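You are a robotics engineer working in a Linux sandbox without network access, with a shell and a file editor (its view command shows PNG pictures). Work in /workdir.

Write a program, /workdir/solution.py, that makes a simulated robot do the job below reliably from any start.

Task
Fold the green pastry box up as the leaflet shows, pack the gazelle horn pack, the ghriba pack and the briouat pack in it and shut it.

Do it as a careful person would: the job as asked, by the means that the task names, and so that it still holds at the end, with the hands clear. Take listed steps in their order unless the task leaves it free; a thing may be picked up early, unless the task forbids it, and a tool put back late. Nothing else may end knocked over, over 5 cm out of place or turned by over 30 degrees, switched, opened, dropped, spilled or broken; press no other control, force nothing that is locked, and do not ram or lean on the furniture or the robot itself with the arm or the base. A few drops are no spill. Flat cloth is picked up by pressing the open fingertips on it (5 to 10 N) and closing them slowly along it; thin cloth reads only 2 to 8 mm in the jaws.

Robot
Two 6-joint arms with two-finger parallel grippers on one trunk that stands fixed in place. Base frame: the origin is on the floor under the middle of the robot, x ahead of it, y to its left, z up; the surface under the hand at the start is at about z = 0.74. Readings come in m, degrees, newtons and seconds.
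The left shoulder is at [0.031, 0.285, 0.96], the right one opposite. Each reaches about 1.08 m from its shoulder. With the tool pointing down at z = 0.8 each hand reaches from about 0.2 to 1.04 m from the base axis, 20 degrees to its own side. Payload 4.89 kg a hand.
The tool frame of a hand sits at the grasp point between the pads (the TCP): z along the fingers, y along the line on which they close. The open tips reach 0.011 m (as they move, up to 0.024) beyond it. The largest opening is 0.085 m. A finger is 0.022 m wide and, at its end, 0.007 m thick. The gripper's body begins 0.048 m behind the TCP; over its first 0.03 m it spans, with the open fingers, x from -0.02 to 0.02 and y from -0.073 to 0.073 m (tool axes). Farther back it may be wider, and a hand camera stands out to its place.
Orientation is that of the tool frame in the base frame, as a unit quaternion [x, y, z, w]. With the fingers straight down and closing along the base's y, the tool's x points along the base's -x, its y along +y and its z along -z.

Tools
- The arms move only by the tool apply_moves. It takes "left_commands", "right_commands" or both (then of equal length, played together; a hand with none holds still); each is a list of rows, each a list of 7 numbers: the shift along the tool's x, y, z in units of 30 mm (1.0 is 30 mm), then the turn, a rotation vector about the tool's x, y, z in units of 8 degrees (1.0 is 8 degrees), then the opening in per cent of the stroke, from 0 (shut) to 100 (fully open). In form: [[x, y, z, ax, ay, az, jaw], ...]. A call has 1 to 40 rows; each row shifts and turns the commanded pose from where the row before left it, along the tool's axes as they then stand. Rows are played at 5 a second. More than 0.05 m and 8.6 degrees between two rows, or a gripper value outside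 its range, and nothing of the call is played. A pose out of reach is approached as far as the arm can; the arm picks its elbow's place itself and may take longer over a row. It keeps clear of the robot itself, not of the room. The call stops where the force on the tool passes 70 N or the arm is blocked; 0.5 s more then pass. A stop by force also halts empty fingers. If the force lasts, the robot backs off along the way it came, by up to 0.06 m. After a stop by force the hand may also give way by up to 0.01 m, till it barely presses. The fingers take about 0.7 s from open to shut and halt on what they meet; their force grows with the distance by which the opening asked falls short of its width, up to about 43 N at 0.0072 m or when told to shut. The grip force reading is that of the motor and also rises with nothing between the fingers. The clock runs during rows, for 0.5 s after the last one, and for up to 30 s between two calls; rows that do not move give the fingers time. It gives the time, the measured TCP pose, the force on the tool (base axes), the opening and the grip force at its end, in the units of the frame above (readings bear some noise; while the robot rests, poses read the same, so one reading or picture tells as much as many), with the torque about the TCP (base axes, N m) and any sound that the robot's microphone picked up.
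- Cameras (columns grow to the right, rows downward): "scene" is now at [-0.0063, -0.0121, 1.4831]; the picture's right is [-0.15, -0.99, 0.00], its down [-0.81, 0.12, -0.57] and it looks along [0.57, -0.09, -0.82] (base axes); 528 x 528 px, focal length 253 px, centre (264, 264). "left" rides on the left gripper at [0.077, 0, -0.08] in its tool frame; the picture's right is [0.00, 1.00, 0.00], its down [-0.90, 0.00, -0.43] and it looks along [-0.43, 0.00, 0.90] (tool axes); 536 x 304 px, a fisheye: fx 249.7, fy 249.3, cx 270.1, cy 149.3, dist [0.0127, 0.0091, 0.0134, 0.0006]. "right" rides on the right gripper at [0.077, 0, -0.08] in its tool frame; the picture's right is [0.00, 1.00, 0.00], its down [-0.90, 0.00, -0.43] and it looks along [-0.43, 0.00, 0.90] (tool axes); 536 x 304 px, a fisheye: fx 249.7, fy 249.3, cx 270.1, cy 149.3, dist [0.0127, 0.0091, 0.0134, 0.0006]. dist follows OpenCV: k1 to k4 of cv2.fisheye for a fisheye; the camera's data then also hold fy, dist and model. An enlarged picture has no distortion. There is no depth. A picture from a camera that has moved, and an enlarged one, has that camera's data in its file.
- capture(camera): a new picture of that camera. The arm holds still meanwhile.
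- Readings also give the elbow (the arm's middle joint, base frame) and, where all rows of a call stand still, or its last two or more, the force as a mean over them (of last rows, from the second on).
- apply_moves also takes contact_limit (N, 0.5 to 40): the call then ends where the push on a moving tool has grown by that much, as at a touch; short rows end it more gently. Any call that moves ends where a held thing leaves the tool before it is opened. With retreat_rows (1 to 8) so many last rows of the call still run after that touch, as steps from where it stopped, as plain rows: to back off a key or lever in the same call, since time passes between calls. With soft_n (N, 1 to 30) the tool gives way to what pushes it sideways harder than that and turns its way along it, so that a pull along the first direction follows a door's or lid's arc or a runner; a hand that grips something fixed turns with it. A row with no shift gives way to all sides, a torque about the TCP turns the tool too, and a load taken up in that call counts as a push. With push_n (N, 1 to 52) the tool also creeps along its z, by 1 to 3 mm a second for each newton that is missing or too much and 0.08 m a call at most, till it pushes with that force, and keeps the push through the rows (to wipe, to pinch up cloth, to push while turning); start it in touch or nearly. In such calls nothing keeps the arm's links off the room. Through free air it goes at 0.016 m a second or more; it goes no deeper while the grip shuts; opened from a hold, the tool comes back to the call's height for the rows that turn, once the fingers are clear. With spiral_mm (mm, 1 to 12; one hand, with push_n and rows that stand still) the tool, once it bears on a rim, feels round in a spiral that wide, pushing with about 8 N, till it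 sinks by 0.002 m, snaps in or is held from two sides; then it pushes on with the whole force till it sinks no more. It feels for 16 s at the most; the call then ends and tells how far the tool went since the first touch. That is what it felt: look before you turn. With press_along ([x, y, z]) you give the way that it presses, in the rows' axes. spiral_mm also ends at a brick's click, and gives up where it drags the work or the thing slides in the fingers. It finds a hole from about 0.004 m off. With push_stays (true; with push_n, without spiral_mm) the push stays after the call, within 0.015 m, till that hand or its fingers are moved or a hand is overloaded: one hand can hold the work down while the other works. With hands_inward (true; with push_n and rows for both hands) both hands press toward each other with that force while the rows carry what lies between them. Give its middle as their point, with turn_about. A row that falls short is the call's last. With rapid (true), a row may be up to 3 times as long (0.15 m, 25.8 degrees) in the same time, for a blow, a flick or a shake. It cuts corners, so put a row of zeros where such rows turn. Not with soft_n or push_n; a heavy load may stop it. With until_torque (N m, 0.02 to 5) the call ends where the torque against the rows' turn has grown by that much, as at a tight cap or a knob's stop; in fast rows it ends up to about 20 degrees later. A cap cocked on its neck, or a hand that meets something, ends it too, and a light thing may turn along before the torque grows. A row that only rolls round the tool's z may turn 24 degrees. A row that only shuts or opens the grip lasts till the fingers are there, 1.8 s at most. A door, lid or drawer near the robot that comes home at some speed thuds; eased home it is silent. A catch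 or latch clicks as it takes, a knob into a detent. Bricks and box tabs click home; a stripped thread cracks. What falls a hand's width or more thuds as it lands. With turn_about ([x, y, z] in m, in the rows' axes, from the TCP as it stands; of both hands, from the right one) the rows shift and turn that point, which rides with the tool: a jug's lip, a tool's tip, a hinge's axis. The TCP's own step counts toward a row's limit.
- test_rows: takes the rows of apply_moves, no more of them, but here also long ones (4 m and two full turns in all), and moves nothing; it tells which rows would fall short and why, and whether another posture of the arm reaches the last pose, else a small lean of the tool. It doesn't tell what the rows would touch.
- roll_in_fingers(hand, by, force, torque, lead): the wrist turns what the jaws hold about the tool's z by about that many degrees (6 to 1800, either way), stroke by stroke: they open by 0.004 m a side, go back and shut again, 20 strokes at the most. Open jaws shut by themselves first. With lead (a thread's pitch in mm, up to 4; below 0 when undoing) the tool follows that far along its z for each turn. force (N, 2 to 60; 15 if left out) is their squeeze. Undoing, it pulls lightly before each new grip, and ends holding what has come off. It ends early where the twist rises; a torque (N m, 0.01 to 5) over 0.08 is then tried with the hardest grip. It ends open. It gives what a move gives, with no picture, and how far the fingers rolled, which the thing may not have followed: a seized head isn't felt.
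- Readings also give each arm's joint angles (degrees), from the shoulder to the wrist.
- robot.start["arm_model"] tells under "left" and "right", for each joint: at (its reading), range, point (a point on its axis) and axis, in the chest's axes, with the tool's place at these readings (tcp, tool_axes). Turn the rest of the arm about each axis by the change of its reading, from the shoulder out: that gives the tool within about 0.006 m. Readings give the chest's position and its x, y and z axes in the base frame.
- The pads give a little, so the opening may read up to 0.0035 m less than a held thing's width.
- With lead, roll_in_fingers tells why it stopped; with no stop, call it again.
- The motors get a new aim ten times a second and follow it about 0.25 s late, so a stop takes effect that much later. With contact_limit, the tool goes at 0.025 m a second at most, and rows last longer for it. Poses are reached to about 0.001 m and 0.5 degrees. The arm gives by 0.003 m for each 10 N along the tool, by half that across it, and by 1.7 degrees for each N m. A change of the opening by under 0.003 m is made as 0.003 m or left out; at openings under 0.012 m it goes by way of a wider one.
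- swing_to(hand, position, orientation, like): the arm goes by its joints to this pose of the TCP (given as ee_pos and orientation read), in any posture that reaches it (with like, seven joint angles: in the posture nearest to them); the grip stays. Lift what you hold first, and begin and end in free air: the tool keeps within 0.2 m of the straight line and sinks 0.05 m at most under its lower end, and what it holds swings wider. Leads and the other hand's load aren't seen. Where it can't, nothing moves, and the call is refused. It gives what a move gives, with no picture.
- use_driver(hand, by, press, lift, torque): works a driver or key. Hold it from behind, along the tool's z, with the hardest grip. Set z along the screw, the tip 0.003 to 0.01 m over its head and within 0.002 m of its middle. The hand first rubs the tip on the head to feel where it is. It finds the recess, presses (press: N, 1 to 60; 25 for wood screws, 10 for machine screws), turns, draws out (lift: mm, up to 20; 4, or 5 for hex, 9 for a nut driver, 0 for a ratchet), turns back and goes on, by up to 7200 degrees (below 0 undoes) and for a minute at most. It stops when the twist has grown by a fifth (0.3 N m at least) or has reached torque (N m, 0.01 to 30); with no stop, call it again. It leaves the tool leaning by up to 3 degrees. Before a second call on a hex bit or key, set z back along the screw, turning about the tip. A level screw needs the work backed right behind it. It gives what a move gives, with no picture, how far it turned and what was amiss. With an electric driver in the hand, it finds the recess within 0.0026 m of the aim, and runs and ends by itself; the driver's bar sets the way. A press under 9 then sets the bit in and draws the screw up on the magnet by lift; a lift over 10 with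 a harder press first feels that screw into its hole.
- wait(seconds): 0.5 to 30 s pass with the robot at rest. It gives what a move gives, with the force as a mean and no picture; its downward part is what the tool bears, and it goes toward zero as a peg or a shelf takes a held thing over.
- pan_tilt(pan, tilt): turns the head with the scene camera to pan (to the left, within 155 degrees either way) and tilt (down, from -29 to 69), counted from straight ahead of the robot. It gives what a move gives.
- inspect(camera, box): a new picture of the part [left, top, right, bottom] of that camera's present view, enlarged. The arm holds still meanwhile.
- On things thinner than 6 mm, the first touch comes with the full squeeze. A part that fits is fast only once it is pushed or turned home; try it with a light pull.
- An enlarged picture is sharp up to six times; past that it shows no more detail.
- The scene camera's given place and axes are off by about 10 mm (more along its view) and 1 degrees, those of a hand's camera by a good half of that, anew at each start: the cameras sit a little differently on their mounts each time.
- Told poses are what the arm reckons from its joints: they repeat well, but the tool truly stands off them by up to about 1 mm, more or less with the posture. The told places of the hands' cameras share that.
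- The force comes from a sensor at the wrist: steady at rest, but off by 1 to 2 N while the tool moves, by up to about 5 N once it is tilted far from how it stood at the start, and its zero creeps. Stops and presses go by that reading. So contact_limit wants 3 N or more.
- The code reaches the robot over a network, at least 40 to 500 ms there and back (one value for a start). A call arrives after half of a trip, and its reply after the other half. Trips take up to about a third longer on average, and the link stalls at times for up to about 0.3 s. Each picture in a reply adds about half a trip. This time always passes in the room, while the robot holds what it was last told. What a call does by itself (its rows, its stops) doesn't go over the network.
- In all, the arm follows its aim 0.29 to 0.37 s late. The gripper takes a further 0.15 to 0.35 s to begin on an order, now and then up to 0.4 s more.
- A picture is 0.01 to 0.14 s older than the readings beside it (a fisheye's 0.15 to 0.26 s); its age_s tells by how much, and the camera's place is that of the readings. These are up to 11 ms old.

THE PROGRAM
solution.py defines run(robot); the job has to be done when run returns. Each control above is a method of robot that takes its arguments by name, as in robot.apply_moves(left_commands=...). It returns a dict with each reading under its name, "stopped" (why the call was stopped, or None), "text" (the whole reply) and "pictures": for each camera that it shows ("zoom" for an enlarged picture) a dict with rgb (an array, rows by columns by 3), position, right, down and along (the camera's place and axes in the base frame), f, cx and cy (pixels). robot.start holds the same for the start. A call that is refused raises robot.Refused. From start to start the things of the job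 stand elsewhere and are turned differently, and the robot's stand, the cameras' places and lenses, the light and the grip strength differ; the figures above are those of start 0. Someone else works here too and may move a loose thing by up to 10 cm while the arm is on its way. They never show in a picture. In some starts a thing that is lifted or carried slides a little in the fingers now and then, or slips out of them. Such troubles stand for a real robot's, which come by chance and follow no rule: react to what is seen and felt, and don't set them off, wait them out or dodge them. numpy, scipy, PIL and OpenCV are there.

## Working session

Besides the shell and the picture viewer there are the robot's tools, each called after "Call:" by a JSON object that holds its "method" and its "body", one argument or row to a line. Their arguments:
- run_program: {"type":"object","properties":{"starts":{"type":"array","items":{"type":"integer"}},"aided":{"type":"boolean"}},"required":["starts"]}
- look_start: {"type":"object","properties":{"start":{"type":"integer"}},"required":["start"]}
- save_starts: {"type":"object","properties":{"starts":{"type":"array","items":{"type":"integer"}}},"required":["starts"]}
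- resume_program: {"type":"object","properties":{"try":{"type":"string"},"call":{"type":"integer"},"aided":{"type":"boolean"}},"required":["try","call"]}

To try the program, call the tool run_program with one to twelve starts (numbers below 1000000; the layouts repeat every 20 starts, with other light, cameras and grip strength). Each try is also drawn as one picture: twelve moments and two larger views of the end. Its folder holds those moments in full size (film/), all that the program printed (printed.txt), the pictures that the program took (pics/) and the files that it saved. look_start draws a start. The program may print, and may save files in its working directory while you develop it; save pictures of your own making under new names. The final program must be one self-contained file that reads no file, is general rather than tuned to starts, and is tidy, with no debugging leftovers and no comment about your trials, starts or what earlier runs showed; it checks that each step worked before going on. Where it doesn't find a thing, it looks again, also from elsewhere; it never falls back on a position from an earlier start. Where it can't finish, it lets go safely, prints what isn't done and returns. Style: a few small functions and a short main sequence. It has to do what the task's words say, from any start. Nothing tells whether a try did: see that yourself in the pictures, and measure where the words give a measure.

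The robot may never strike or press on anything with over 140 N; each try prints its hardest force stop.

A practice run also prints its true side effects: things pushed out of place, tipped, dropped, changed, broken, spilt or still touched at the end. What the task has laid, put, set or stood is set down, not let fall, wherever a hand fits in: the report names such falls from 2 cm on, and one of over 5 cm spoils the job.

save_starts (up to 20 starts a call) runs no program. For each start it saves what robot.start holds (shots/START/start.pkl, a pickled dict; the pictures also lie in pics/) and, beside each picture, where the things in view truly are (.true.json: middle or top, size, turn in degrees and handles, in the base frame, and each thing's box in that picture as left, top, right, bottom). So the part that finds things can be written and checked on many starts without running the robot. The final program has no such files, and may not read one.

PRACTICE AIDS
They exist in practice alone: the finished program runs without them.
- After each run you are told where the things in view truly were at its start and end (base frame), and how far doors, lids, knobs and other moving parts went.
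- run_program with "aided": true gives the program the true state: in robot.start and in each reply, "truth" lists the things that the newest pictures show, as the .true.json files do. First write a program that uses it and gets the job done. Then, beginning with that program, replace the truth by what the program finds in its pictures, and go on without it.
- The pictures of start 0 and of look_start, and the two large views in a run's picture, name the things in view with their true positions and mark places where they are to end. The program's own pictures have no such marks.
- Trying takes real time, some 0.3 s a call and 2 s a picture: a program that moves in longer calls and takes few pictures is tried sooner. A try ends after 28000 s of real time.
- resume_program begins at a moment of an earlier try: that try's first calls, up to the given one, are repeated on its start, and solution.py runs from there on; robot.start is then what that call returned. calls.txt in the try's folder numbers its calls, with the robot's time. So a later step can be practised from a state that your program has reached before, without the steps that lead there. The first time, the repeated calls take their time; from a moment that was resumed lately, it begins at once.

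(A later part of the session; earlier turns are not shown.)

View /workdir/pics/leaf.png

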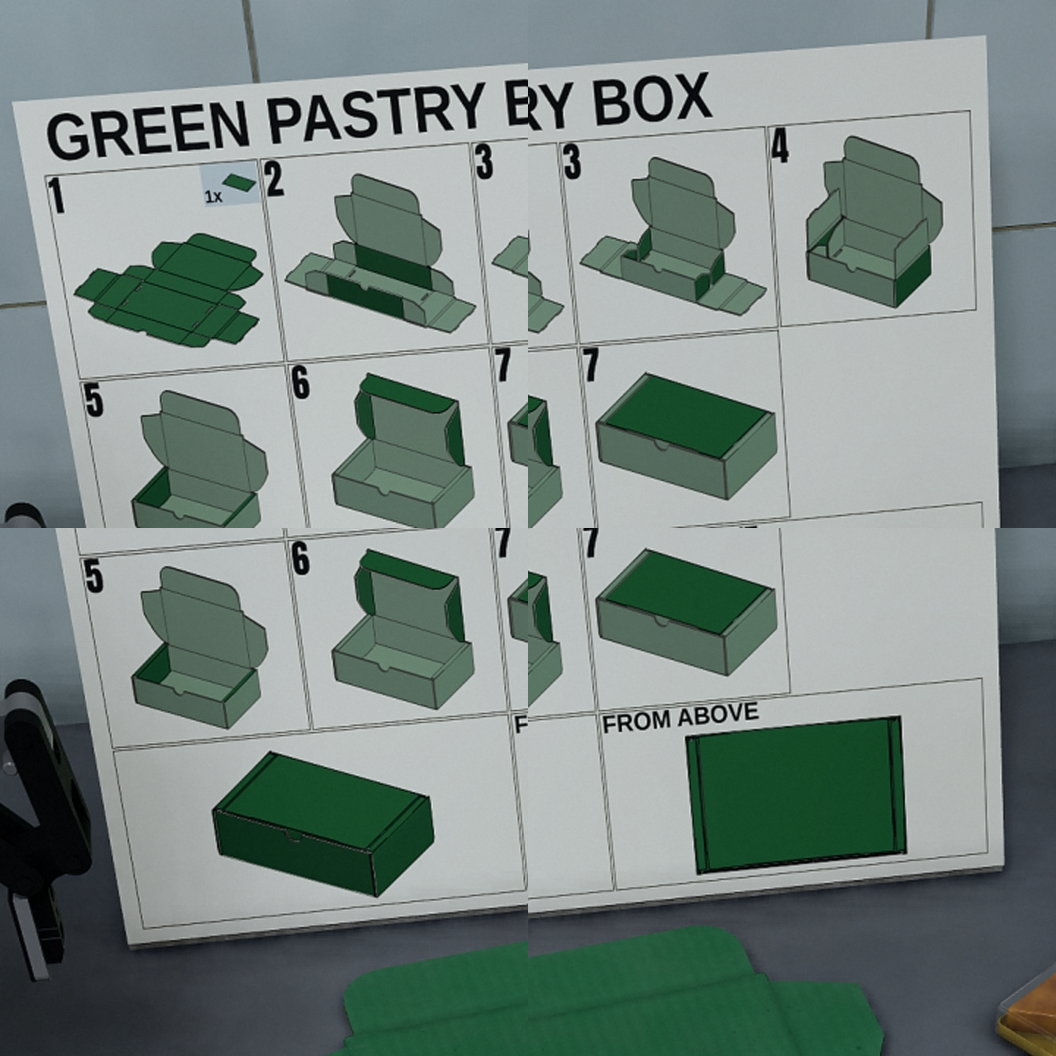

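View /workdir/pics/all.png

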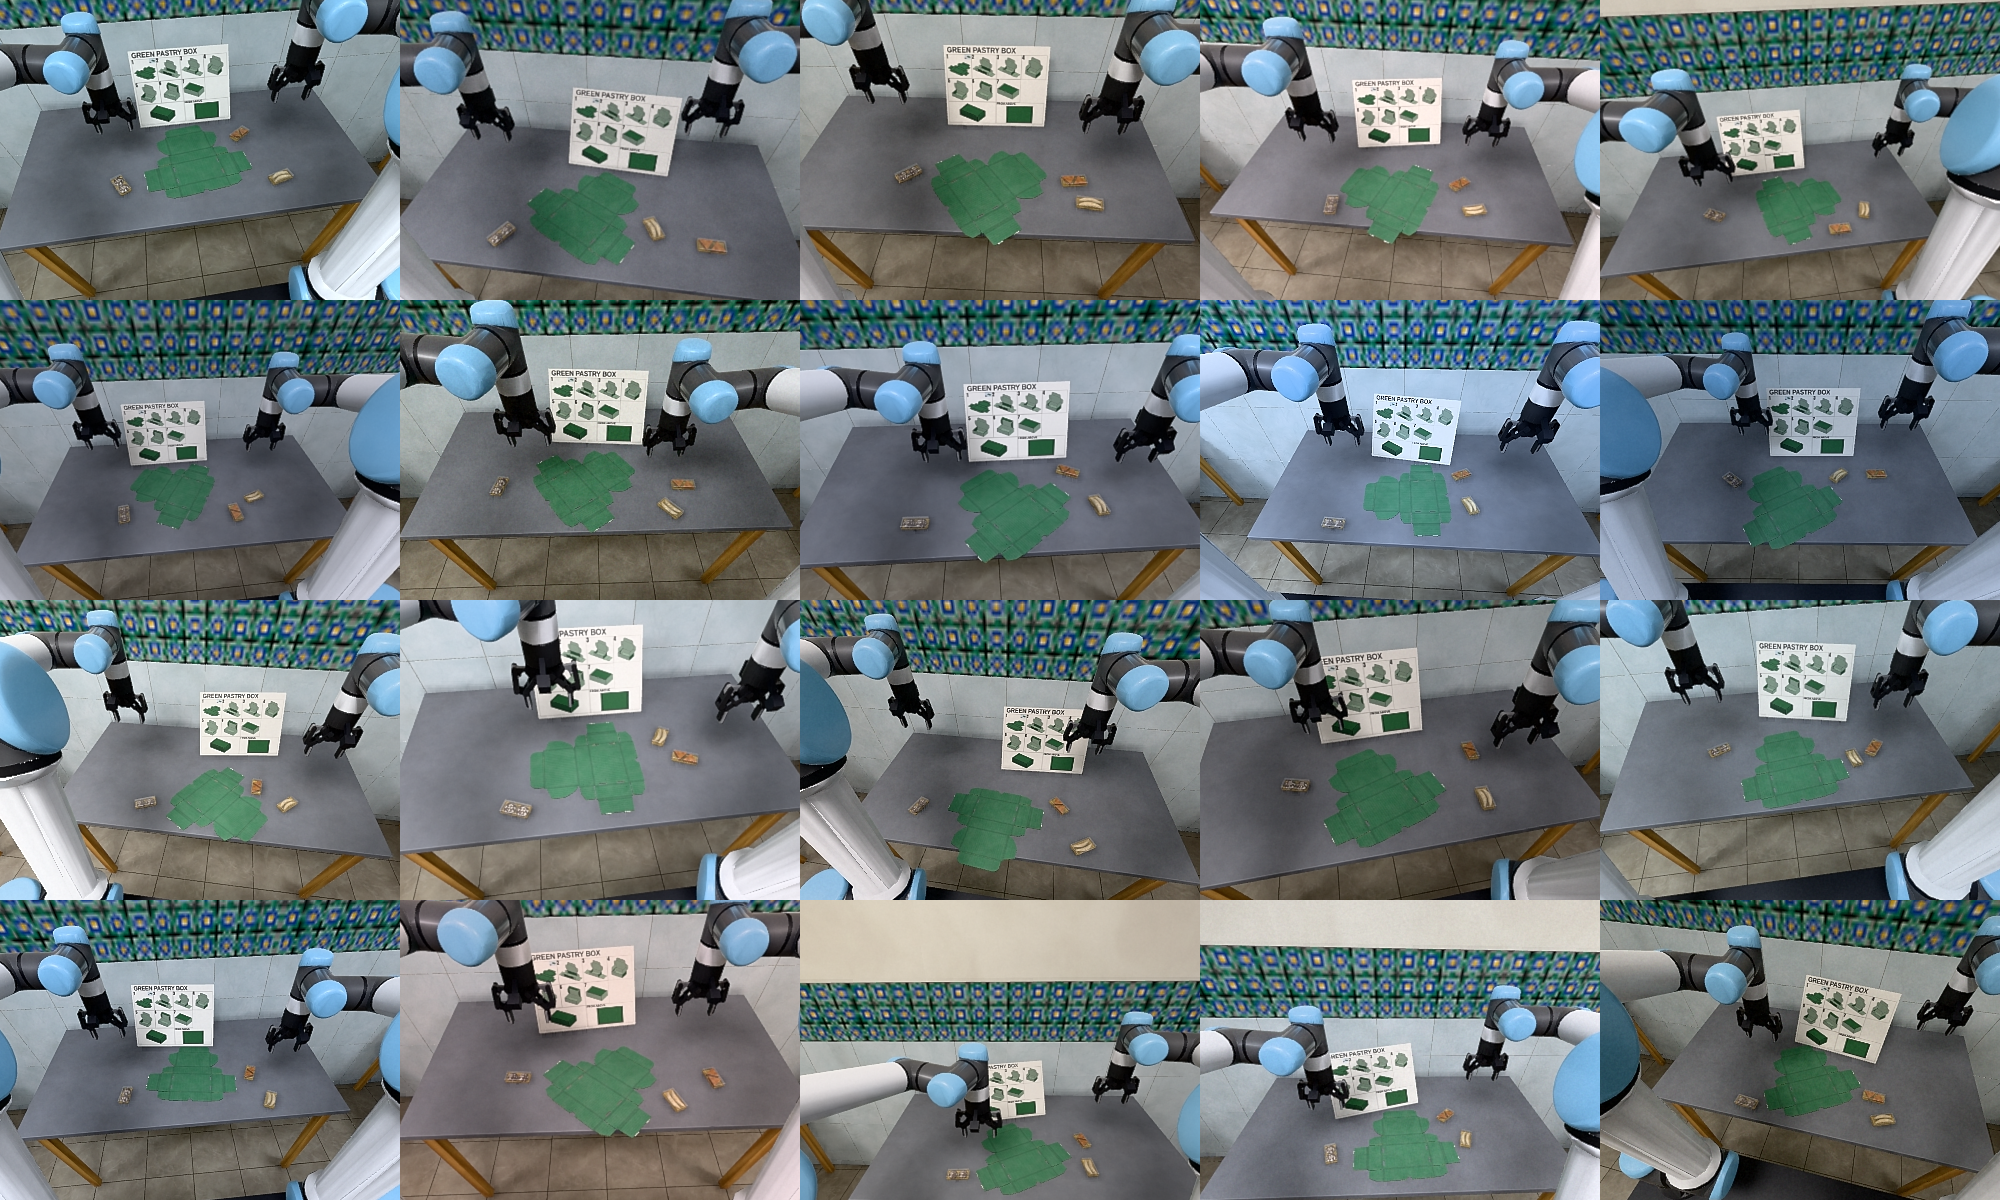

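```bash
cd /workdir; cat > geo.py <<'E'
import json,pickle,numpy as np
from collections import defaultdict
acc=defaultdict(lambda:defaultdict(list))
for s in range(20):
  d={}
  for c in ['scene','left','right']:
    for x in json.load(open('shots/%d/pics/000_%s.true.json'%(s,c)))['things']: d[x['name']]=x
  b=d['green pastry box'];c=np.array(b['centre'])
  # refine yaw
  a=np.radians(b['yaw'])
  if 'green pastry box left inner wall' in d and 'green pastry box right inner wall' in d:
    v=np.array(d['green pastry box right inner wall']['centre'])-d['green pastry box left inner wall']['centre'];a=np.arctan2(v[1],v[0])
  R=np.array([[np.cos(a),-np.sin(a),0],[np.sin(a),np.cos(a),0],[0,0,1]])
  for k,v in d.items():
    if 'box ' in k:
      for f in ('centre','pivot','top'):
        if f in v: acc[k][f].append(R.T@(np.array(v[f])-c)*1000)
      if 'handles' in v: acc[k]['h'].append(R.T@(np.array(v['handles'][0])-c)*1000)
      if 'axis' in v: acc[k]['axis'].append(R.T@np.array(v['axis']))
      if 'shut_open' in v: acc[k]['so'].append(v['shut_open'])
      if 'now' in v: acc[k]['now'].append([v['now']])
for k,v in acc.items():
  print(k,{f:(np.round(np.mean(x,0),1).tolist()) for f,x in v.items()},len(list(v.values())[0]))
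print(set(d))
E
python3 geo.py; cat runs/002_start0/calls.txt; cat runs/002_start0/printed.txt | head -c 3000
```

```text
green pastry box inside {'top': [0.0, 4.1, 2.0]} 20
green pastry box left inner wall {'centre': [-184.1, 0.2, 0.0], 'pivot': [-158.1, 0.4, 0.0], 'h': [-202.3, 0.4, 0.0], 'axis': [0.0, 1.0, 0.0], 'so': [90.0, 0.0], 'now': [0.0]} 14
green pastry box left wall top {'centre': [-154.8, 0.3, 0.0], 'pivot': [-151.2, 0.2, 0.0], 'axis': [-0.0, 1.0, 0.0], 'so': [90.0, 0.0], 'now': [0.0]} 16
green pastry box left outer wall {'centre': [-125.1, 0.2, 0.0], 'pivot': [-98.3, 0.0, 0.0], 'axis': [-0.0, 1.0, 0.0], 'so': [90.0, 0.0], 'now': [0.0]} 16
green pastry box left back ear {'centre': [-120.8, 84.4, 0.0], 'pivot': [-94.7, 86.3, 0.0], 'h': [-141.9, 80.3, 0.0], 'axis': [0.0, 1.0, 0.0], 'so': [90.0, 0.0], 'now': [0.0]} 18
green pastry box left front ear {'centre': [-121.0, -83.7, 0.0], 'pivot': [-95.1, -86.0, 0.0], 'h': [-141.9, -80.0, 0.0], 'axis': [0.0, 1.0, 0.0], 'so': [90.0, 0.0], 'now': [0.0]} 13
green pastry box left lid wing {'centre': [-106.3, 171.1, 0.0], 'pivot': [-86.8, 168.0, 0.0], 'h': [-122.9, 184.1, 0.0], 'axis': [0.0, 1.0, 0.0], 'so': [90.0, 0.0], 'now': [0.0]} 15
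green pastry box right inner wall {'centre': [184.2, 0.1, 0.0], 'pivot': [158.1, 0.1, 0.0], 'h': [202.4, 0.1, 0.0], 'axis': [0.0, -1.0, 0.0], 'so': [90.0, 0.0], 'now': [0.0]} 14
green pastry box right wall top {'centre': [154.9, -0.0, 0.0], 'pivot': [151.3, -0.0, 0.0], 'axis': [-0.0, -1.0, 0.0], 'so': [90.0, 0.0], 'now': [0.0]} 11
green pastry box right front ear {'centre': [120.8, -84.3, 0.0], 'pivot': [94.9, -86.3, 0.0], 'h': [141.9, -80.3, 0.0], 'axis': [-0.0, -1.0, 0.0], 'so': [90.0, 0.0], 'now': [0.0]} 12
green pastry box back wall {'centre': [0.1, 85.7, 0.0], 'pivot': [-0.1, 59.1, 0.0], 'axis': [1.0, -0.0, 0.0], 'so': [90.0, 0.0], 'now': [0.0]} 15
green pastry box right outer wall {'centre': [125.0, 0.0, 0.0], 'pivot': [98.4, 0.0, 0.0], 'axis': [-0.0, -1.0, 0.0], 'so': [90.0, 0.0], 'now': [0.0]} 9
green pastry box right lid wing {'centre': [106.5, 171.0, 0.0], 'pivot': [87.2, 167.8, 0.0], 'h': [123.2, 184.0, 0.0], 'axis': [-0.0, -1.0, 0.0], 'so': [90.0, 0.0], 'now': [0.0]} 13
green pastry box front wall {'centre': [-0.1, -85.1, 0.0], 'pivot': [-0.0, -58.9, 0.0], 'axis': [-1.0, 0.0, 0.0], 'so': [90.0, 0.0], 'now': [0.0]} 13
green pastry box right back ear {'centre': [120.8, 84.2, 0.0], 'pivot': [95.0, 86.4, 0.0], 'h': [142.0, 80.2, 0.0], 'axis': [0.0, -1.0, 0.0], 'so': [90.0, 0.0], 'now': [0.0]} 11
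green pastry box tuck flap {'centre': [0.2, 249.8, 0.0], 'pivot': [0.3, 226.6, 0.0], 'h': [0.2, 264.8, 0.0], 'axis': [1.0, -0.0, 0.0], 'so': [90.0, 0.0], 'now': [0.0]} 14
green pastry box lid {'centre': [0.3, 169.5, 0.0], 'pivot': [0.2, 112.1, 0.0], 'axis': [1.0, -0.0, 0.0], 'so': [90.0, 0.0], 'now': [0.0]} 14
{'briouat pack', 'ghriba pack', 'green pastry box left lid wing', 'green pastry box left inner wall', 'green pastry box left front ear', 'green pastry box front wall', 'green pastry box left outer wall', 'gazelle horn pack', 'green pastry box left wall top', 'green pastry box back wall', 'green pastry box tuck flap', 'green pastry box', 'green pastry box left back ear', 'green pastry box lid', 'green pastry box right inner wall', 'green pastry box inside'}
1 0.1 s inspect
2 0.3 s inspect
3 0.6 s inspect
4 0.8 s inspect
5 1.1 s inspect
6 1.4 s inspect
{'stopped': None, 'text': 't: 0.0\nleft_ee_pos: [0.6635, 0.1547, 0.9789]\nleft_orientation: [-0.001, 1.0, 0.0, 0.0]\nleft_ft_force: [0.0, 0.0, 0.0]\nleft_wrist_torque: [0.0, 0.0, 0.0]\nleft_grip_width: 0.085\nleft_grip_force: 0.1\nleft_joint angles: [12.0, 24.3, 0.0, 84.6, 108.9, 90.0, 12.1]\nleft_elbow: [0.229, 0.3769, 1.3469]\nright_ee_pos: [0.6145, -0.3745, 1.0625]\nright_orientation: [-0.001, 1.0, -0.002, 0.0]\nright_ft_force: [0.0, 0.0, 0.0]\nright_wrist_torque: [0.0, 0.0, 0.0]\nright_grip_width: 0.085\nright_grip_force: 0.2\nright_joint angles: [-9.2, 7.5, 0.0, 93.8, 101.3, 90.2, -9.3]\nright_elbow: [0.116, -0.4219, 1.3809]\nchest position: [-0.0001, 0.0, 0.9601]\nchest axes: [[1.0, 0.0004, 0.0], [-0.0004, 1.0, 0.0], [0.0, 0.0, 1.0]]\nhead pan, tilt: [-8.6, 55.1]', 't': 0.0, 'left_ee_pos': [0.6635, 0.1547, 0.9789], 'left_orientation': [-0.001, 1.0, 0.0, 0.0], 'left_ft_force': [0.0, 0.0, 0.0], 'left_wrist_torque':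 [0.0, 0.0, 0.0], 'left_grip_width': 0.085, 'left_grip_force': 0.1, 'left_joint angles': [12.0, 24.3, 0.0, 84.6, 108.9, 90.0, 12.1], 'left_elbow': [0.229, 0.3769, 1.3469], 'right_ee_pos': [0.6145, -0.3745, 1.0625], 'right_orientation': [-0.001, 1.0, -0.002, 0.0], 'right_ft_force': [0.0, 0.0, 0.0], 'right_wrist_torque': [0.0, 0.0, 0.0], 'right_grip_width': 0.085, 'right_grip_force': 0.2, 'right_joint angles': [-9.2, 7.5, 0.0, 93.8, 101.3, 90.2, -9.3], 'right_elbow': [0.116, -0.4219, 1.3809], 'chest position': [-0.0001, 0.0, 0.9601], 'chest axes': [[1.0, 0.0004, 0.0], [-0.0004, 1.0, 0.0], [0.0, 0.0, 1.0]], 'head pan, tilt': [-8.6, 55.1], 'truth': [{'name': 'green pastry box', 'centre': [0.664, -0.108, 0.741], 'size': [0.196, 0.118, 0.003], 'yaw': -83.0, 'tilt': 0, 'foot_top_z': [0.74, 0.743]}, {'name': 'gazelle horn pack', 'centre': [0.574, -0.417, 0.749], 'size': [0.045, 0.091, 0.019], 'yaw': -164.0, 'tilt': 0, 'foot_top_z': [0.74, 0.759]}, {'name': 'green pastry box inside', 'top': [0.668, -0.108, 0.743], 'size': [0.152, 0.091], 'yaw': -83.0}, {'name': 'ghriba pack', 'centre': [0.631, 0.195, 0.749], 'size': [0.045, 0.091, 0.019], 'yaw': -62.0, 'tilt': 0, 'foot_top_z': [0.74, 0.759]}, {'name': 'briouat pack', 'centre': [0.848, -0.321, 0.749], 'size': [0.045, 0.091, 0.019], 'yaw': 37.0, 'tilt': 0, 'foot_top_z': [0.74, 0.759]}, {'name': 'green pastry box left inner wall', 'centre': [0.64, 0.074, 0.741], 'handles': [[0.638, 0.093, 0.741]], 'moves': 'turns', 'axis': [0.99, 0.13, 0.0], 'pivot': [0.643, 0.049, 0.741], 'now': 0.0, 'shut_open': [90.0, 0.0]}, {'name': 'green pastry box left wall top', 'centre': [0.644, 0.045, 0.741], 'moves': 'turns', 'axis': [0.99, 0.13, 0.0], 'pivot': [0.644, 0.042, 0.741], 'now': 0.0, 'shut_open': [90.0, 0.0]}, {'name': 'green pastry box left outer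 wall', 'centre': [0.648, 0.016, 0.741], 'moves': 'turns', 'axis': [0.99, 0.13, 0.0], 'pivot': [0.651, -0.011, 0.741], 'now': -0.0, 'shut_open': [90.0, 0.0]}, {'name': 'green pastry box left back ear', 'centre': [0.732, 0.023, 0.741], 'handles': [[0.725, 0.043, 0
```

```bash
cd /workdir; cat > lib0.py <<'E'
import numpy as np, time, pickle
from scipy.spatial.transform import Rotation as Ro, Slerp
from PIL import Image
def Rz(a): return Ro.from_euler('z',a,degrees=True).as_matrix()
def Rx(a): return Ro.from_euler('x',a,degrees=True).as_matrix()
def Ry(a): return Ro.from_euler('y',a,degrees=True).as_matrix()
DOWN=np.diag([-1.,1,-1])
class B:
    def __init__(s,robot):
        s.r=robot; s.last=robot.start; s.p={}; s.R={}; s.j={}
        for h in ('left','right'):
            s.sync(h); s.j[h]=min(100,s.last[h+'_grip_width']/0.085*100)
        s.n=0
    def sync(s,h):
        s.p[h]=np.array(s.last[h+'_ee_pos']); s.R[h]=Ro.from_quat(s.last[h+'_orientation']).as_matrix()
    def rows(s,h,way,step=0.03,turn=8,n=None):
        p,R,j=s.p[h],s.R[h],s.j[h]; out=[]
        for w in way:
            p1=p if w[0] is None else np.array(w[0],float); R1=R if w[1] is None else w[1]; j1=j if len(w)<3 or w[2] is None else w[2]
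            rv=Ro.from_matrix(R.T@R1).as_rotvec()
            k=n or max(1,int(np.ceil(max(np.linalg.norm(p1-p)/step,np.degrees(np.linalg.norm(rv))/turn)-1e-6)))
            d=(p1-p)/k; dR=Ro.from_rotvec(rv/k).as_matrix()
            for i in range(k):
                out.append(list(R.T@d/0.03)+list(np.degrees(rv/k)/8)+[float(j1)]); R=R@dR
            p,R,j=p1,R1,j1
        return out,(p,R,j)
    def go(s,left=None,right=None,step=0.03,turn=8,show=False,**kw):
        rows={};ends={}
        for h,w in (('left',left),('right',right)):
            if w: rows[h],ends[h]=s.rows(h,w,step,turn)
        n=max(len(r) for r in rows.values())
        for h in rows: rows[h]+=[[0.]*6+[float(ends[h][2])]]*(n-len(rows[h]))
        t=time.time()
        for i in range(0,n,40):
            s.last=s.r.apply_moves(**{h+'_commands':[[float(x) for x in q] for q in rows[h][i:i+40]] for h in rows},**kw)
            if s.last['stopped']: break
        for h in rows:
            s.p[h],s.R[h],s.j[h]=ends[h]
            if s.last['stopped'] or kw: s.sync(h)
        if s.last['stopped']: print('  STOP',s.last['stopped'])
        if show: print(s.last['text'], list(s.last.get('pictures',{})), 'real',time.time()-t)
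        return s.last
    def snap(s,name,cam='scene',box=None):
        r=s.r.inspect(camera=cam,box=box) if box else s.r.capture(camera=cam)
        pic=r['pictures']['zoom' if box else cam]
        Image.fromarray(pic['rgb']).save(name+'.png'); pickle.dump(pic,open(name+'.pkl','wb'))
        return r
E
cat > solution.py <<'E'
import sys,os; sys.path.insert(0,'/workdir')
from lib0 import *
def run(robot):
    print(os.getcwd(), [a for a in dir(robot) if not a.startswith('_')])
    b=B(robot)
    c=np.array([0.664,-0.108,0.741]); Q=Rz(-82.6)
    W=lambda x,y,z: c+Q@np.array([x,y,z])/1000
    # camera looking straight down
    Rl=Rz(7.4)@DOWN@Ry(25.5)
    print(Rl@[-.43,0,.9])
    b.go(left=[(W(0,110,230),Rl)],right=[([0.5,-0.45,1.05],None)],show=True)
    t=time.time();r=b.snap('top','left');print(r['text'],time.time()-t)
    r=b.snap('topz','left',[100,0,440,304]);print(r['text'],r['pictures']['zoom']['rgb'].shape)
    print([t['name'] for t in r.get('truth',[])])
    for i,(x,y) in enumerate([(-130,-10),(-130,120),(0,-10),(0,250),(-100,230)]):
        b.go(left=[(W(x,y+30,130),Rl)])
        b.snap('c%d'%i,'left',[170,40,370,240])
    # gripper views
    b.go(left=[([0.6,0.05,0.95],DOWN)],right=[([0.6,-0.3,1.0],None)])
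    b.snap('g0','scene',[150,110,290,250])
    b.go(left=[(None,None,0)],show=True)
    b.snap('g1','scene',[150,110,290,250])
    b.go(left=[(None,Rz(90)@DOWN,0)],show=True)
    b.snap('g2','scene',[150,110,290,250])
E
```

```text
(no output)
```

Call:
{"method": "run_program", "body": {
  "starts": [0],
  "aided": true
}}

```text
start 0: the program ran to its end; ended at 23 s after 19 calls; force stops 0; side effects: none; picture: runs/003_start0/film.png
truly, at the start (base frame, m): green pastry box middle [0.664, -0.108, 0.741], turned -83.0 degrees; gazelle horn pack middle [0.574, -0.417, 0.749], turned -164.0 degrees; green pastry box inside top [0.668, -0.108, 0.743], turned -83.0 degrees; ghriba pack middle [0.631, 0.195, 0.749], turned -62.0 degrees; briouat pack middle [0.848, -0.321, 0.749], turned 37.0 degrees; green pastry box left inner wall middle [0.64, 0.074, 0.741], turned to 0.0 degrees (shut 90.0, open 0.0); green pastry box left wall top middle [0.644, 0.045, 0.741], turned to 0.0 degrees (shut 90.0, open 0.0); green pastry box left outer wall middle [0.648, 0.016, 0.741], turned to -0.0 degrees (shut 90.0, open 0.0); green pastry box left back ear middle [0.732, 0.023, 0.741], turned to 0.0 degrees (shut 90.0, open 0.0); green pastry box left front ear middle [0.565, 0.001, 0.741], turned to -0.0 degrees (shut 90.0, open 0.0); green pastry box left lid wing middle [0.82, 0.02, 0.741], turned to 0.0 degrees (shut 90.0, open 0.0); green pastry box right inner wall middle [0.688, -0.291, 0.741], turned to 0.0 degrees (shut 90.0, open 0.0); green pastry box right wall top middle [0.684, -0.262, 0.741], turned to 0.0 degrees (shut 90.0, open 0.0); green pastry box right front ear middle [0.596, -0.239, 0.741], turned to -0.0 degrees (shut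 90.0, open 0.0); green pastry box back wall middle [0.749, -0.097, 0.741], turned to -0.0 degrees (shut 90.0, open 0.0); green pastry box right outer wall middle [0.68, -0.232, 0.741], turned to -0.0 degrees (shut 90.0, open 0.0)
truly, at the end (base frame, m): green pastry box middle [0.664, -0.108, 0.741], turned -83.0 degrees; gazelle horn pack middle [0.574, -0.417, 0.749], turned -164.0 degrees; green pastry box inside top [0.668, -0.108, 0.743], turned -83.0 degrees; ghriba pack middle [0.631, 0.195, 0.749], turned -62.0 degrees; briouat pack middle [0.848, -0.321, 0.749], turned 37.0 degrees; green pastry box left front ear middle [0.565, 0.001, 0.741], turned to -0.0 degrees (shut 90.0, open 0.0); green pastry box right front ear middle [0.596, -0.239, 0.741], turned to -0.0 degrees (shut 90.0, open 0.0); green pastry box left inner wall middle [0.64, 0.074, 0.741], turned to 0.0 degrees (shut 90.0, open 0.0); green pastry box right inner wall middle [0.688, -0.291, 0.741], turned to 0.0 degrees (shut 90.0, open 0.0); green pastry box right wall top middle [0.684, -0.262, 0.741], turned to 0.0 degrees (shut 90.0, open 0.0); green pastry box left wall top middle [0.644, 0.045, 0.741], turned to 0.0 degrees (shut 90.0, open 0.0); green pastry box right outer wall middle [0.68, -0.232, 0.741], turned to -0.0 degrees (shut 90.0, open 0.0); green pastry box left outer wall middle [0.648, 0.016, 0.741], turned to -0.0 degrees (shut 90.0, open 0.0); green pastry box front wall middle [0.58, -0.119, 0.741], turned to 0.0 degrees (shut 90.0, open 0.0); green pastry box right back ear middle [0.763, -0.217, 0.741], turned to 0.0 degrees (shut 90.0, open 0.0); green pastry box left back ear middle [0.732, 0.023, 0.741], turned to 0.0 degrees (shut 90.0, open 0.0)
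truly, parts that move: green pastry box left inner wall turns from 90 (shut) to 0 (open) degrees: 0 at the start, 0 to 0 on the way, 0 at the end; green pastry box left wall top turns from 90 (shut) to 0 (open) degrees: 0 at the start, 0 to 0 on the way, 0 at the end; green pastry box left outer wall turns from 90 (shut) to 0 (open) degrees: -0 at the start, -0 to -0 on the way, -0 at the end; green pastry box left back ear turns from 90 (shut) to 0 (open) degrees: 0 at the start, 0 to 0 on the way, 0 at the end; green pastry box left front ear turns from 90 (shut) to 0 (open) degrees: -0 at the start, -0 to -0 on the way, -0 at the end; green pastry box left lid wing turns from 90 (shut) to 0 (open) degrees: 0 at the start, 0 to 0 on the way, 0 at the end; green pastry box right inner wall turns from 90 (shut) to 0 (open) degrees: 0 at the start, 0 to 0 on the way, 0 at the end; green pastry box right wall top turns from 90 (shut) to 0 (open) degrees: 0 at the start, 0 to 0 on the way, 0 at the end
ght joints allow a turn about the tool's z of: [190.0, -150.0]
chest position: [0.0001, 0.0, 0.9601]
chest axes: [[1.0, 0.0, -0.0002], [0.0, 1.0, 0.0], [0.0002, 0.0, 1.0]]
head pan, tilt: [-8.6, 55.1] [] real 1.373206615447998
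taken 1.1092579364776611
1.15 times; it has an f, cx and cy of its own (536, 536, 3)
['green pastry box', 'gazelle horn pack', 'green pastry box inside', 'ghriba pack', 'briouat pack', 'green pastry box left back ear', 'green pastry box back wall', 'green pastry box left lid wing', 'green pastry box left outer wall', 'green pastry box lid', 'green pastry box left wall top', 'green pastry box left inner wall', 'green pastry box tuck flap', 'green pastry box left front ear', 'green pastry box front wall', 'green pastry box right back ear']
t: 19.2
left_ee_pos: [0.4331, 0.1082, 0.9119]
left_orientation: [0.017, 0.998, 0.002, 0.063]
left_ft_force: [0.2, -0.1, 0.0]
left_mean force: [0.18, -0.19, 0.24]
left_wrist_torque: [0.03, 0.02, 0.0]
left_grip_width: 0.0
left_grip_force: 34.2
left_joint angles: [25.5, 5.0, 0.0, 123.3, 134.7, 93.2, 23.4]
left_elbow: [0.09, 0.3979, 1.383]
right_ee_pos: [0.5998, -0.3, 1.0]
right_orientation: [-0.001, 1.0, -0.002, 0.0]
right_ft_force: [0.2, -0.1, 0.0]
right_mean force: [0.15, -0.28, -0.04]
right_wrist_torque: [0.01, 0.03, 0.01]
right_grip_width: 0.085
right_grip_force: 0.1
right_joint angles: [-1.4, 9.4, 0.0, 101.1, 110.5, 90.2, -1.5]
right_elbow: [0.1299, -0.4151, 1.3789]
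left joints allow a turn about the tool's z of: [190.0, -150.0]
chest position: [-0.0001, 0.0, 0.9601]
chest axes: [[1.0, 0.0, 0.0], [0.0, 1.0, 0.0], [0.0, 0.0, 1.0]]
head pan, tilt: [-8.6, 55.1] [] real 1.0952959060668945
t: 23.4
left_ee_pos: [0.4333, 0.1082, 0.9119]
left_orientation: [-0.693, 0.718, -0.042, 0.047]
left_ft_force: [0.1, -0.2, 0.2]
left_wrist_torque: [0.03, 0.02, 0.0]
left_grip_width: 0.0
left_grip_force: 34.4
left_joint angles: [25.6, 5.0, 0.0, 123.2, 134.7, 93.4, 113.4]
left_elbow: [0.09, 0.3979, 1.383]
right_ee_pos: [0.5997, -0.2999, 1.0]
right_orientation: [-0.001, 1.0, -0.002, 0.0]
right_ft_force: [0.3, -0.4, -0.1]
right_wrist_torque: [0.05, 0.03, 0.01]
right_grip_width: 0.085
right_grip_force: 0.1
right_joint angles: [-1.4, 9.4, 0.0, 101.1, 110.5, 90.2, -1.5]
right_elbow: [0.1299, -0.4151, 1.3789]
left joints allow a turn about the tool's z of: [280.0, -60.0]
chest position: [-0.0001, 0.0, 0.9601]
chest axes: [[1.0, 0.0, 0.0], [0.0, 1.0, 0.0], [0.0, 0.0, 1.0]]
head pan, tilt: [-8.6, 55.1] [] real 2.954793691635132
```

```bash
cd /workdir; cat runs/003_start0/printed.txt | head -40; cat runs/003_start0/calls.txt; cat > mont.py <<'E'
import sys,glob
from PIL import Image,ImageDraw
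def mont(files,out,cols=3,size=None):
    ims=[Image.open(f).convert('RGB') for f in files]
    w=size or max(i.width for i in ims)
    ims=[i.resize((w,int(i.height*w/i.width))) for i in ims]
    h=max(i.height for i in ims)
    W=Image.new('RGB',(w*min(cols,len(ims)),h*((len(ims)+cols-1)//cols)))
    for k,(i,f) in enumerate(zip(ims,files)):
        ImageDraw.Draw(i).text((4,2),f.split('/')[-1],fill=(255,255,0)); W.paste(i,((k%cols)*w,(k//cols)*h))
    W.save(out)
if __name__=='__main__':
    mont(sys.argv[3:],'pics/m.png',int(sys.argv[1]),int(sys.argv[2]) or None)
E
python3 mont.py 3 0 runs/003_start0/{topz,c0,c1,c2,c3,c4,g0,g1,g2}.png
```

```text
/workdir/runs/003_start0 ['Refused', 'start']
[ 6.46257363e-04  8.39341768e-05 -9.97446528e-01]
t: 2.4
left_ee_pos: [0.7433, -0.0281, 0.9729]
left_orientation: [-0.048, 0.986, -0.01, -0.159]
left_ft_force: [0.2, 0.0, 0.0]
left_wrist_torque: [0.02, 0.06, 0.0]
left_grip_width: 0.085
left_grip_force: 0.0
left_joint angles: [21.3, 68.7, 0.0, 3.9, 56.4, 81.6, 25.6]
left_elbow: [0.426, 0.2699, 1.1141]
left hand out of reach, approached as far as the arm can: row 8 (row 8: joint 3 at its end (1 is at the shoulder); short by 0.019 m and 2.0 degrees)
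right_ee_pos: [0.5001, -0.4502, 1.049]
right_orientation: [-0.001, 1.0, -0.001, 0.0]
right_ft_force: [0.2, -0.2, -0.3]
right_wrist_torque: [0.05, 0.01, -0.01]
right_grip_width: 0.085
right_grip_force: 0.1
right_joint angles: [-21.5, -8.3, 0.0, 111.5, 103.2, 90.1, -21.6]
right_elbow: [0.0052, -0.3908, 1.381]
left joints allow a turn about the tool's z of: [200.0, -150.0]
right joints allow a turn about the tool's z of: [190.0, -150.0]
chest position: [0.0001, 0.0, 0.9601]
chest axes: [[1.0, 0.0, -0.0002], [0.0, 1.0, 0.0], [0.0002, 0.0, 1.0]]
head pan, tilt: [-8.6, 55.1] [] real 1.373206615447998
taken 1.1092579364776611
1.15 times; it has an f, cx and cy of its own (536, 536, 3)
['green pastry box', 'gazelle horn pack', 'green pastry box inside', 'ghriba pack', 'briouat pack', 'green pastry box left back ear', 'green pastry box back wall', 'green pastry box left lid wing', 'green pastry box left outer wall', 'green pastry box lid', 'green pastry box left wall top', 'green pastry box left inner wall', 'green pastry box tuck flap', 'green pastry box left front ear', 'green pastry box front wall', 'green pastry box right back ear']
t: 19.2
left_ee_pos: [0.4331, 0.1082, 0.9119]
left_orientation: [0.017, 0.998, 0.002, 0.063]
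left_ft_force: [0.2, -0.1, 0.0]
left_mean force: [0.18, -0.19, 0.24]
left_wrist_torque: [0.03, 0.02, 0.0]
left_grip_width: 0.0
left_grip_force: 34.2
left_joint angles: [25.5, 5.0, 0.0, 123.3, 134.7, 93.2, 23.4]
left_elbow: [0.09, 0.3979, 1.383]
right_ee_pos: [0.5998, -0.3, 1.0]
right_orientation: [-0.001, 1.0, -0.002, 0.0]
1 2.4 s apply_moves
2 2.4 s capture
3 2.6 s inspect
4 5.0 s apply_moves
5 5.1 s inspect
6 7.0 s apply_moves
7 7.1 s inspect
8 9.3 s apply_moves
9 9.4 s inspect
10 11.4 s apply_moves
11 11.5 s inspect
12 14.1 s apply_moves
13 14.2 s inspect
14 17.2 s apply_moves
15 17.3 s inspect
16 19.2 s apply_moves
17 19.2 s inspect
18 23.4 s apply_moves
19 23.4 s inspect
```

View /workdir/pics/m.png

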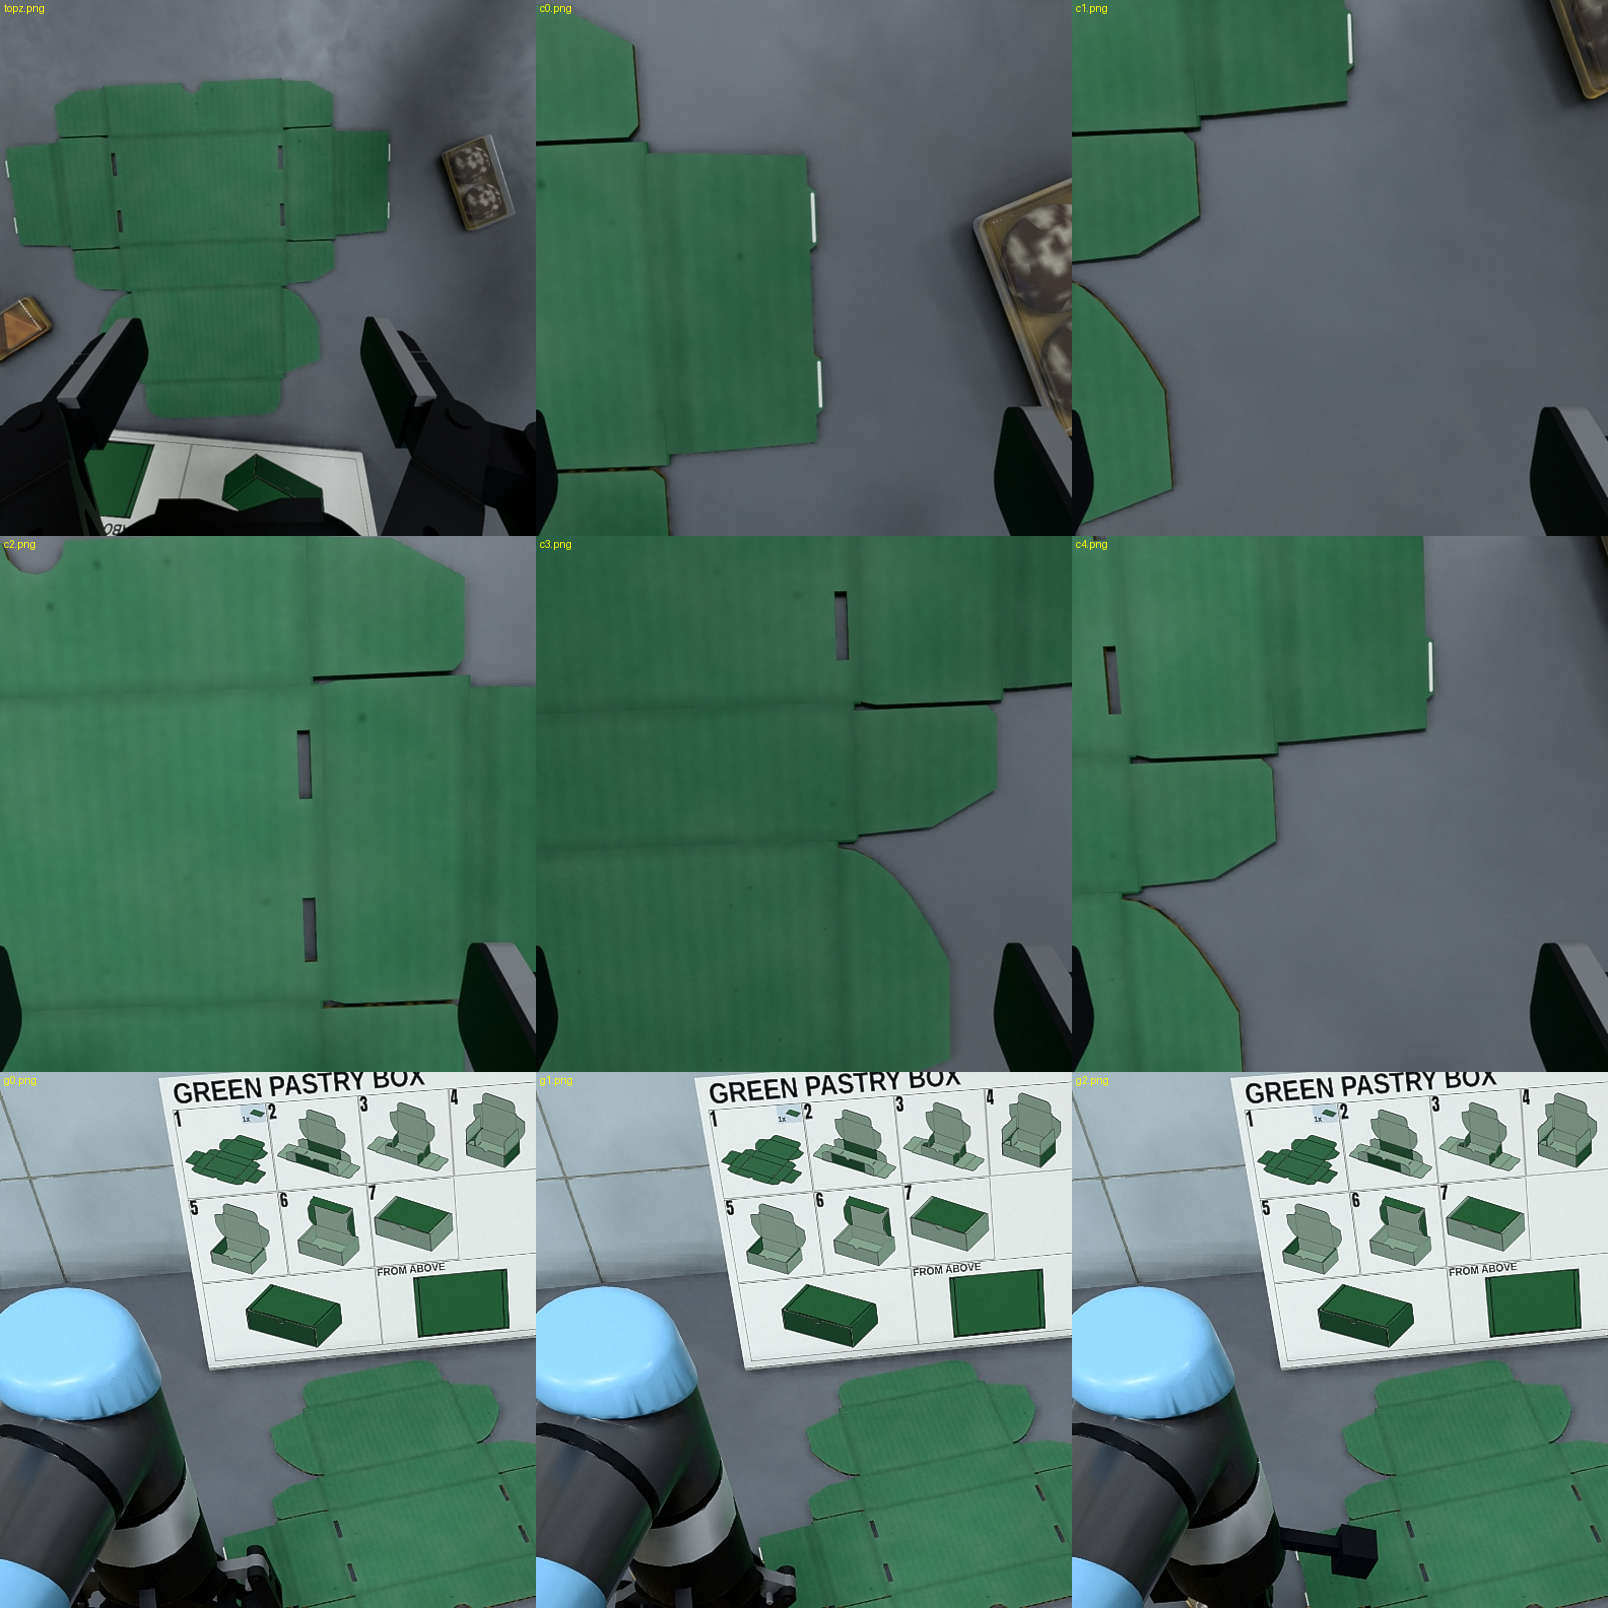

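```bash
cd /workdir; cat > solution.py <<'E'
import sys,os; sys.path.insert(0,'/workdir')
from lib0 import *
def run(robot):
    b=B(robot)
    # right camera looks along +y
    al=np.array([-.4305,0,.9026]); 
    Rr=Rx(90)@Rz(90)@DOWN@Ry(25.5)
    print(Rr@al, Rr@[0,1,0],Rr@[1,0,0])
    cam=np.array([0.55,-0.2,1.03])
    b.go(left=[([0.55,0.2,0.97],Rz(90)@DOWN)],right=[(cam-Rr@[0.077,0,-0.08],Rr)],show=True)
    for j in (100,50,0):
        b.go(left=[(None,None,j)]*3)
        r=b.snap('g%d'%j,'right',[190,69,350,229]); print(b.last['left_ee_pos'],b.last['left_grip_width'])
    r=b.snap('tip','right',[240,150,300,210])
    r=b.snap('tip2','right',[240,90,300,150])
    b.go(left=[(None,DOWN,0)])
    r=b.snap('gs','right',[190,69,350,229])
    r=b.snap('gw','right',[120,0,420,300])
    r=b.snap('tips','right',[240,150,300,210])
    r=b.snap('tips2','right',[240,90,300,150])
E
```

```text
(no output)
```

Call:
{"method": "run_program", "body": {
  "starts": [18]
}}

```text
start 18: the program ran to its end; ended at 17 s after 14 calls; force stops 0; side effects: none; picture: runs/004_start18/film.png
truly, at the start (base frame, m): green pastry box middle [0.596, -0.073, 0.741], turned -87.0 degrees; gazelle horn pack middle [0.672, -0.34, 0.749], turned -107.0 degrees; green pastry box inside top [0.599, -0.073, 0.743], turned -87.0 degrees; ghriba pack middle [0.608, 0.231, 0.749], turned -75.0 degrees; briouat pack middle [0.824, -0.28, 0.749], turned 44.0 degrees; green pastry box left inner wall middle [0.585, 0.111, 0.741], turned to 0.0 degrees (shut 90.0, open 0.0); green pastry box left wall top middle [0.587, 0.081, 0.741], turned to 0.0 degrees (shut 90.0, open 0.0); green pastry box left outer wall middle [0.588, 0.052, 0.741], turned to -0.0 degrees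 (shut 90.0, open 0.0); green pastry box left front ear middle [0.505, 0.043, 0.741], turned to -0.0 degrees (shut 90.0, open 0.0); green pastry box left back ear middle [0.673, 0.052, 0.741], turned to 0.0 degrees (shut 90.0, open 0.0); green pastry box right inner wall middle [0.606, -0.257, 0.741], turned to 0.0 degrees (shut 90.0, open 0.0); green pastry box right wall top middle [0.604, -0.228, 0.741], turned to 0.0 degrees (shut 90.0, open 0.0); green pastry box right back ear middle [0.686, -0.189, 0.741], turned to 0.0 degrees (shut 90.0, open 0.0); green pastry box right outer wall middle [0.603, -0.198, 0.741], turned to -0.0 degrees (shut 90.0, open 0.0); green pastry box right lid wing middle [0.772, -0.17, 0.741], turned to 0.0 degrees (shut 90.0, open 0.0); green pastry box left lid wing middle [0.76, 0.043, 0.741], turned to 0.0 degrees (shut 90.0, open 0.0)
truly, at the end (base frame, m): green pastry box middle [0.596, -0.073, 0.741], turned -87.0 degrees; gazelle horn pack middle [0.672, -0.34, 0.749], turned -107.0 degrees; green pastry box inside top [0.599, -0.073, 0.743], turned -87.0 degrees; ghriba pack middle [0.608, 0.231, 0.749], turned -75.0 degrees; briouat pack middle [0.824, -0.28, 0.749], turned 44.0 degrees; green pastry box left inner wall middle [0.585, 0.111, 0.741], turned to 0.0 degrees (shut 90.0, open 0.0); green pastry box left wall top middle [0.587, 0.081, 0.741], turned to 0.0 degrees (shut 90.0, open 0.0); green pastry box left outer wall middle [0.588, 0.052, 0.741], turned to -0.0 degrees (shut 90.0, open 0.0); green pastry box left front ear middle [0.505, 0.043, 0.741], turned to -0.0 degrees (shut 90.0, open 0.0); green pastry box left back ear middle [0.673, 0.052, 0.741], turned to 0.0 degrees (shut 90.0, open 0.0);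 green pastry box front wall middle [0.51, -0.078, 0.741], turned to 0.0 degrees (shut 90.0, open 0.0); green pastry box right front ear middle [0.518, -0.199, 0.741], turned to -0.0 degrees (shut 90.0, open 0.0); green pastry box right outer wall middle [0.603, -0.198, 0.741], turned to -0.0 degrees (shut 90.0, open 0.0); green pastry box left lid wing middle [0.76, 0.043, 0.741], turned to 0.0 degrees (shut 90.0, open 0.0); green pastry box back wall middle [0.681, -0.068, 0.741], turned to -0.0 degrees (shut 90.0, open 0.0); green pastry box right wall top middle [0.604, -0.228, 0.741], turned to 0.0 degrees (shut 90.0, open 0.0)
truly, parts that move: green pastry box left inner wall turns from 90 (shut) to 0 (open) degrees: 0 at the start, 0 to 0 on the way, 0 at the end; green pastry box left wall top turns from 90 (shut) to 0 (open) degrees: 0 at the start, 0 to 0 on the way, 0 at the end; green pastry box left outer wall turns from 90 (shut) to 0 (open) degrees: -0 at the start, -0 to -0 on the way, -0 at the end; green pastry box left front ear turns from 90 (shut) to 0 (open) degrees: -0 at the start, -0 to -0 on the way, -0 at the end; green pastry box left back ear turns from 90 (shut) to 0 (open) degrees: 0 at the start, 0 to 0 on the way, 0 at the end; green pastry box right inner wall turns from 90 (shut) to 0 (open) degrees: 0 at the start, 0 to 0 on the way, 0 at the end; green pastry box right wall top turns from 90 (shut) to 0 (open) degrees: 0 at the start, 0 to 0 on the way, 0 at the end; green pastry box right back ear turns from 90 (shut) to 0 (open) degrees: 0 at the start, 0 to 0 on the way, 0 at the end
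[-3.63066611e-21  1.00000850e+00 -1.63510666e-05] [-1.00000000e+00  4.93038066e-32  2.22044605e-16] [-2.00414193e-16 -4.30511097e-01 -9.02585284e-01]
t: 3.6
left_ee_pos: [0.5502, 0.1998, 0.9699]
left_orientation: [-0.705, 0.709, 0.002, -0.001]
left_ft_force: [0.4, 0.3, 0.6]
left_wrist_torque: [-0.04, 0.04, 0.02]
left_grip_width: 0.0851
left_grip_force: 0.2
left_joint angles: [9.8, 9.1, 0.0, 106.2, 115.0, 90.1, 99.5]
left_elbow: [0.1249, 0.4019, 1.38]
right_ee_pos: [0.5505, -0.0947, 1.0653]
right_orientation: [-0.597, 0.599, 0.376, 0.378]
right_ft_force: [1.1, 2.0, 2.5]
right_wrist_torque: [-0.5, 0.15, 0.11]
right_grip_width: 0.0851
right_grip_force: 0.0
right_joint angles: [-3.2, 6.4, 0.0, 114.7, 115.1, 25.7, -96.7]
right_elbow: [0.1082, -0.4159, 1.3819]
left joints allow a turn about the tool's z of: [270.0, -70.0]
right joints allow a turn about the tool's z of: [270.0, -70.0]
chest position: [0.0001, -0.0002, 0.96]
chest axes: [[1.0, 0.0, 0.0], [0.0, 1.0, 0.0], [0.0, 0.0, 1.0]]
head pan, tilt: [-1.7, 39.0] [] real 1.8134417533874512
[0.5502, 0.1997, 0.97] 0.0851
[0.5502, 0.1997, 0.97] 0.0423
[0.5502, 0.1997, 0.97] 0.0
```

```bash
cd /workdir; d=$(ls -d runs/* | tail -1); python3 mont.py 3 0 $d/{g100,g50,g0,tip,tip2,gs,gw,tips,tips2}.png; head -30 $d/printed.txt
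```

```text
[-3.63066611e-21  1.00000850e+00 -1.63510666e-05] [-1.00000000e+00  4.93038066e-32  2.22044605e-16] [-2.00414193e-16 -4.30511097e-01 -9.02585284e-01]
t: 3.6
left_ee_pos: [0.5502, 0.1998, 0.9699]
left_orientation: [-0.705, 0.709, 0.002, -0.001]
left_ft_force: [0.4, 0.3, 0.6]
left_wrist_torque: [-0.04, 0.04, 0.02]
left_grip_width: 0.0851
left_grip_force: 0.2
left_joint angles: [9.8, 9.1, 0.0, 106.2, 115.0, 90.1, 99.5]
left_elbow: [0.1249, 0.4019, 1.38]
right_ee_pos: [0.5505, -0.0947, 1.0653]
right_orientation: [-0.597, 0.599, 0.376, 0.378]
right_ft_force: [1.1, 2.0, 2.5]
right_wrist_torque: [-0.5, 0.15, 0.11]
right_grip_width: 0.0851
right_grip_force: 0.0
right_joint angles: [-3.2, 6.4, 0.0, 114.7, 115.1, 25.7, -96.7]
right_elbow: [0.1082, -0.4159, 1.3819]
left joints allow a turn about the tool's z of: [270.0, -70.0]
right joints allow a turn about the tool's z of: [270.0, -70.0]
chest position: [0.0001, -0.0002, 0.96]
chest axes: [[1.0, 0.0, 0.0], [0.0, 1.0, 0.0], [0.0, 0.0, 1.0]]
head pan, tilt: [-1.7, 39.0] [] real 1.8134417533874512
[0.5502, 0.1997, 0.97] 0.0851
[0.5502, 0.1997, 0.97] 0.0423
[0.5502, 0.1997, 0.97] 0.0
```

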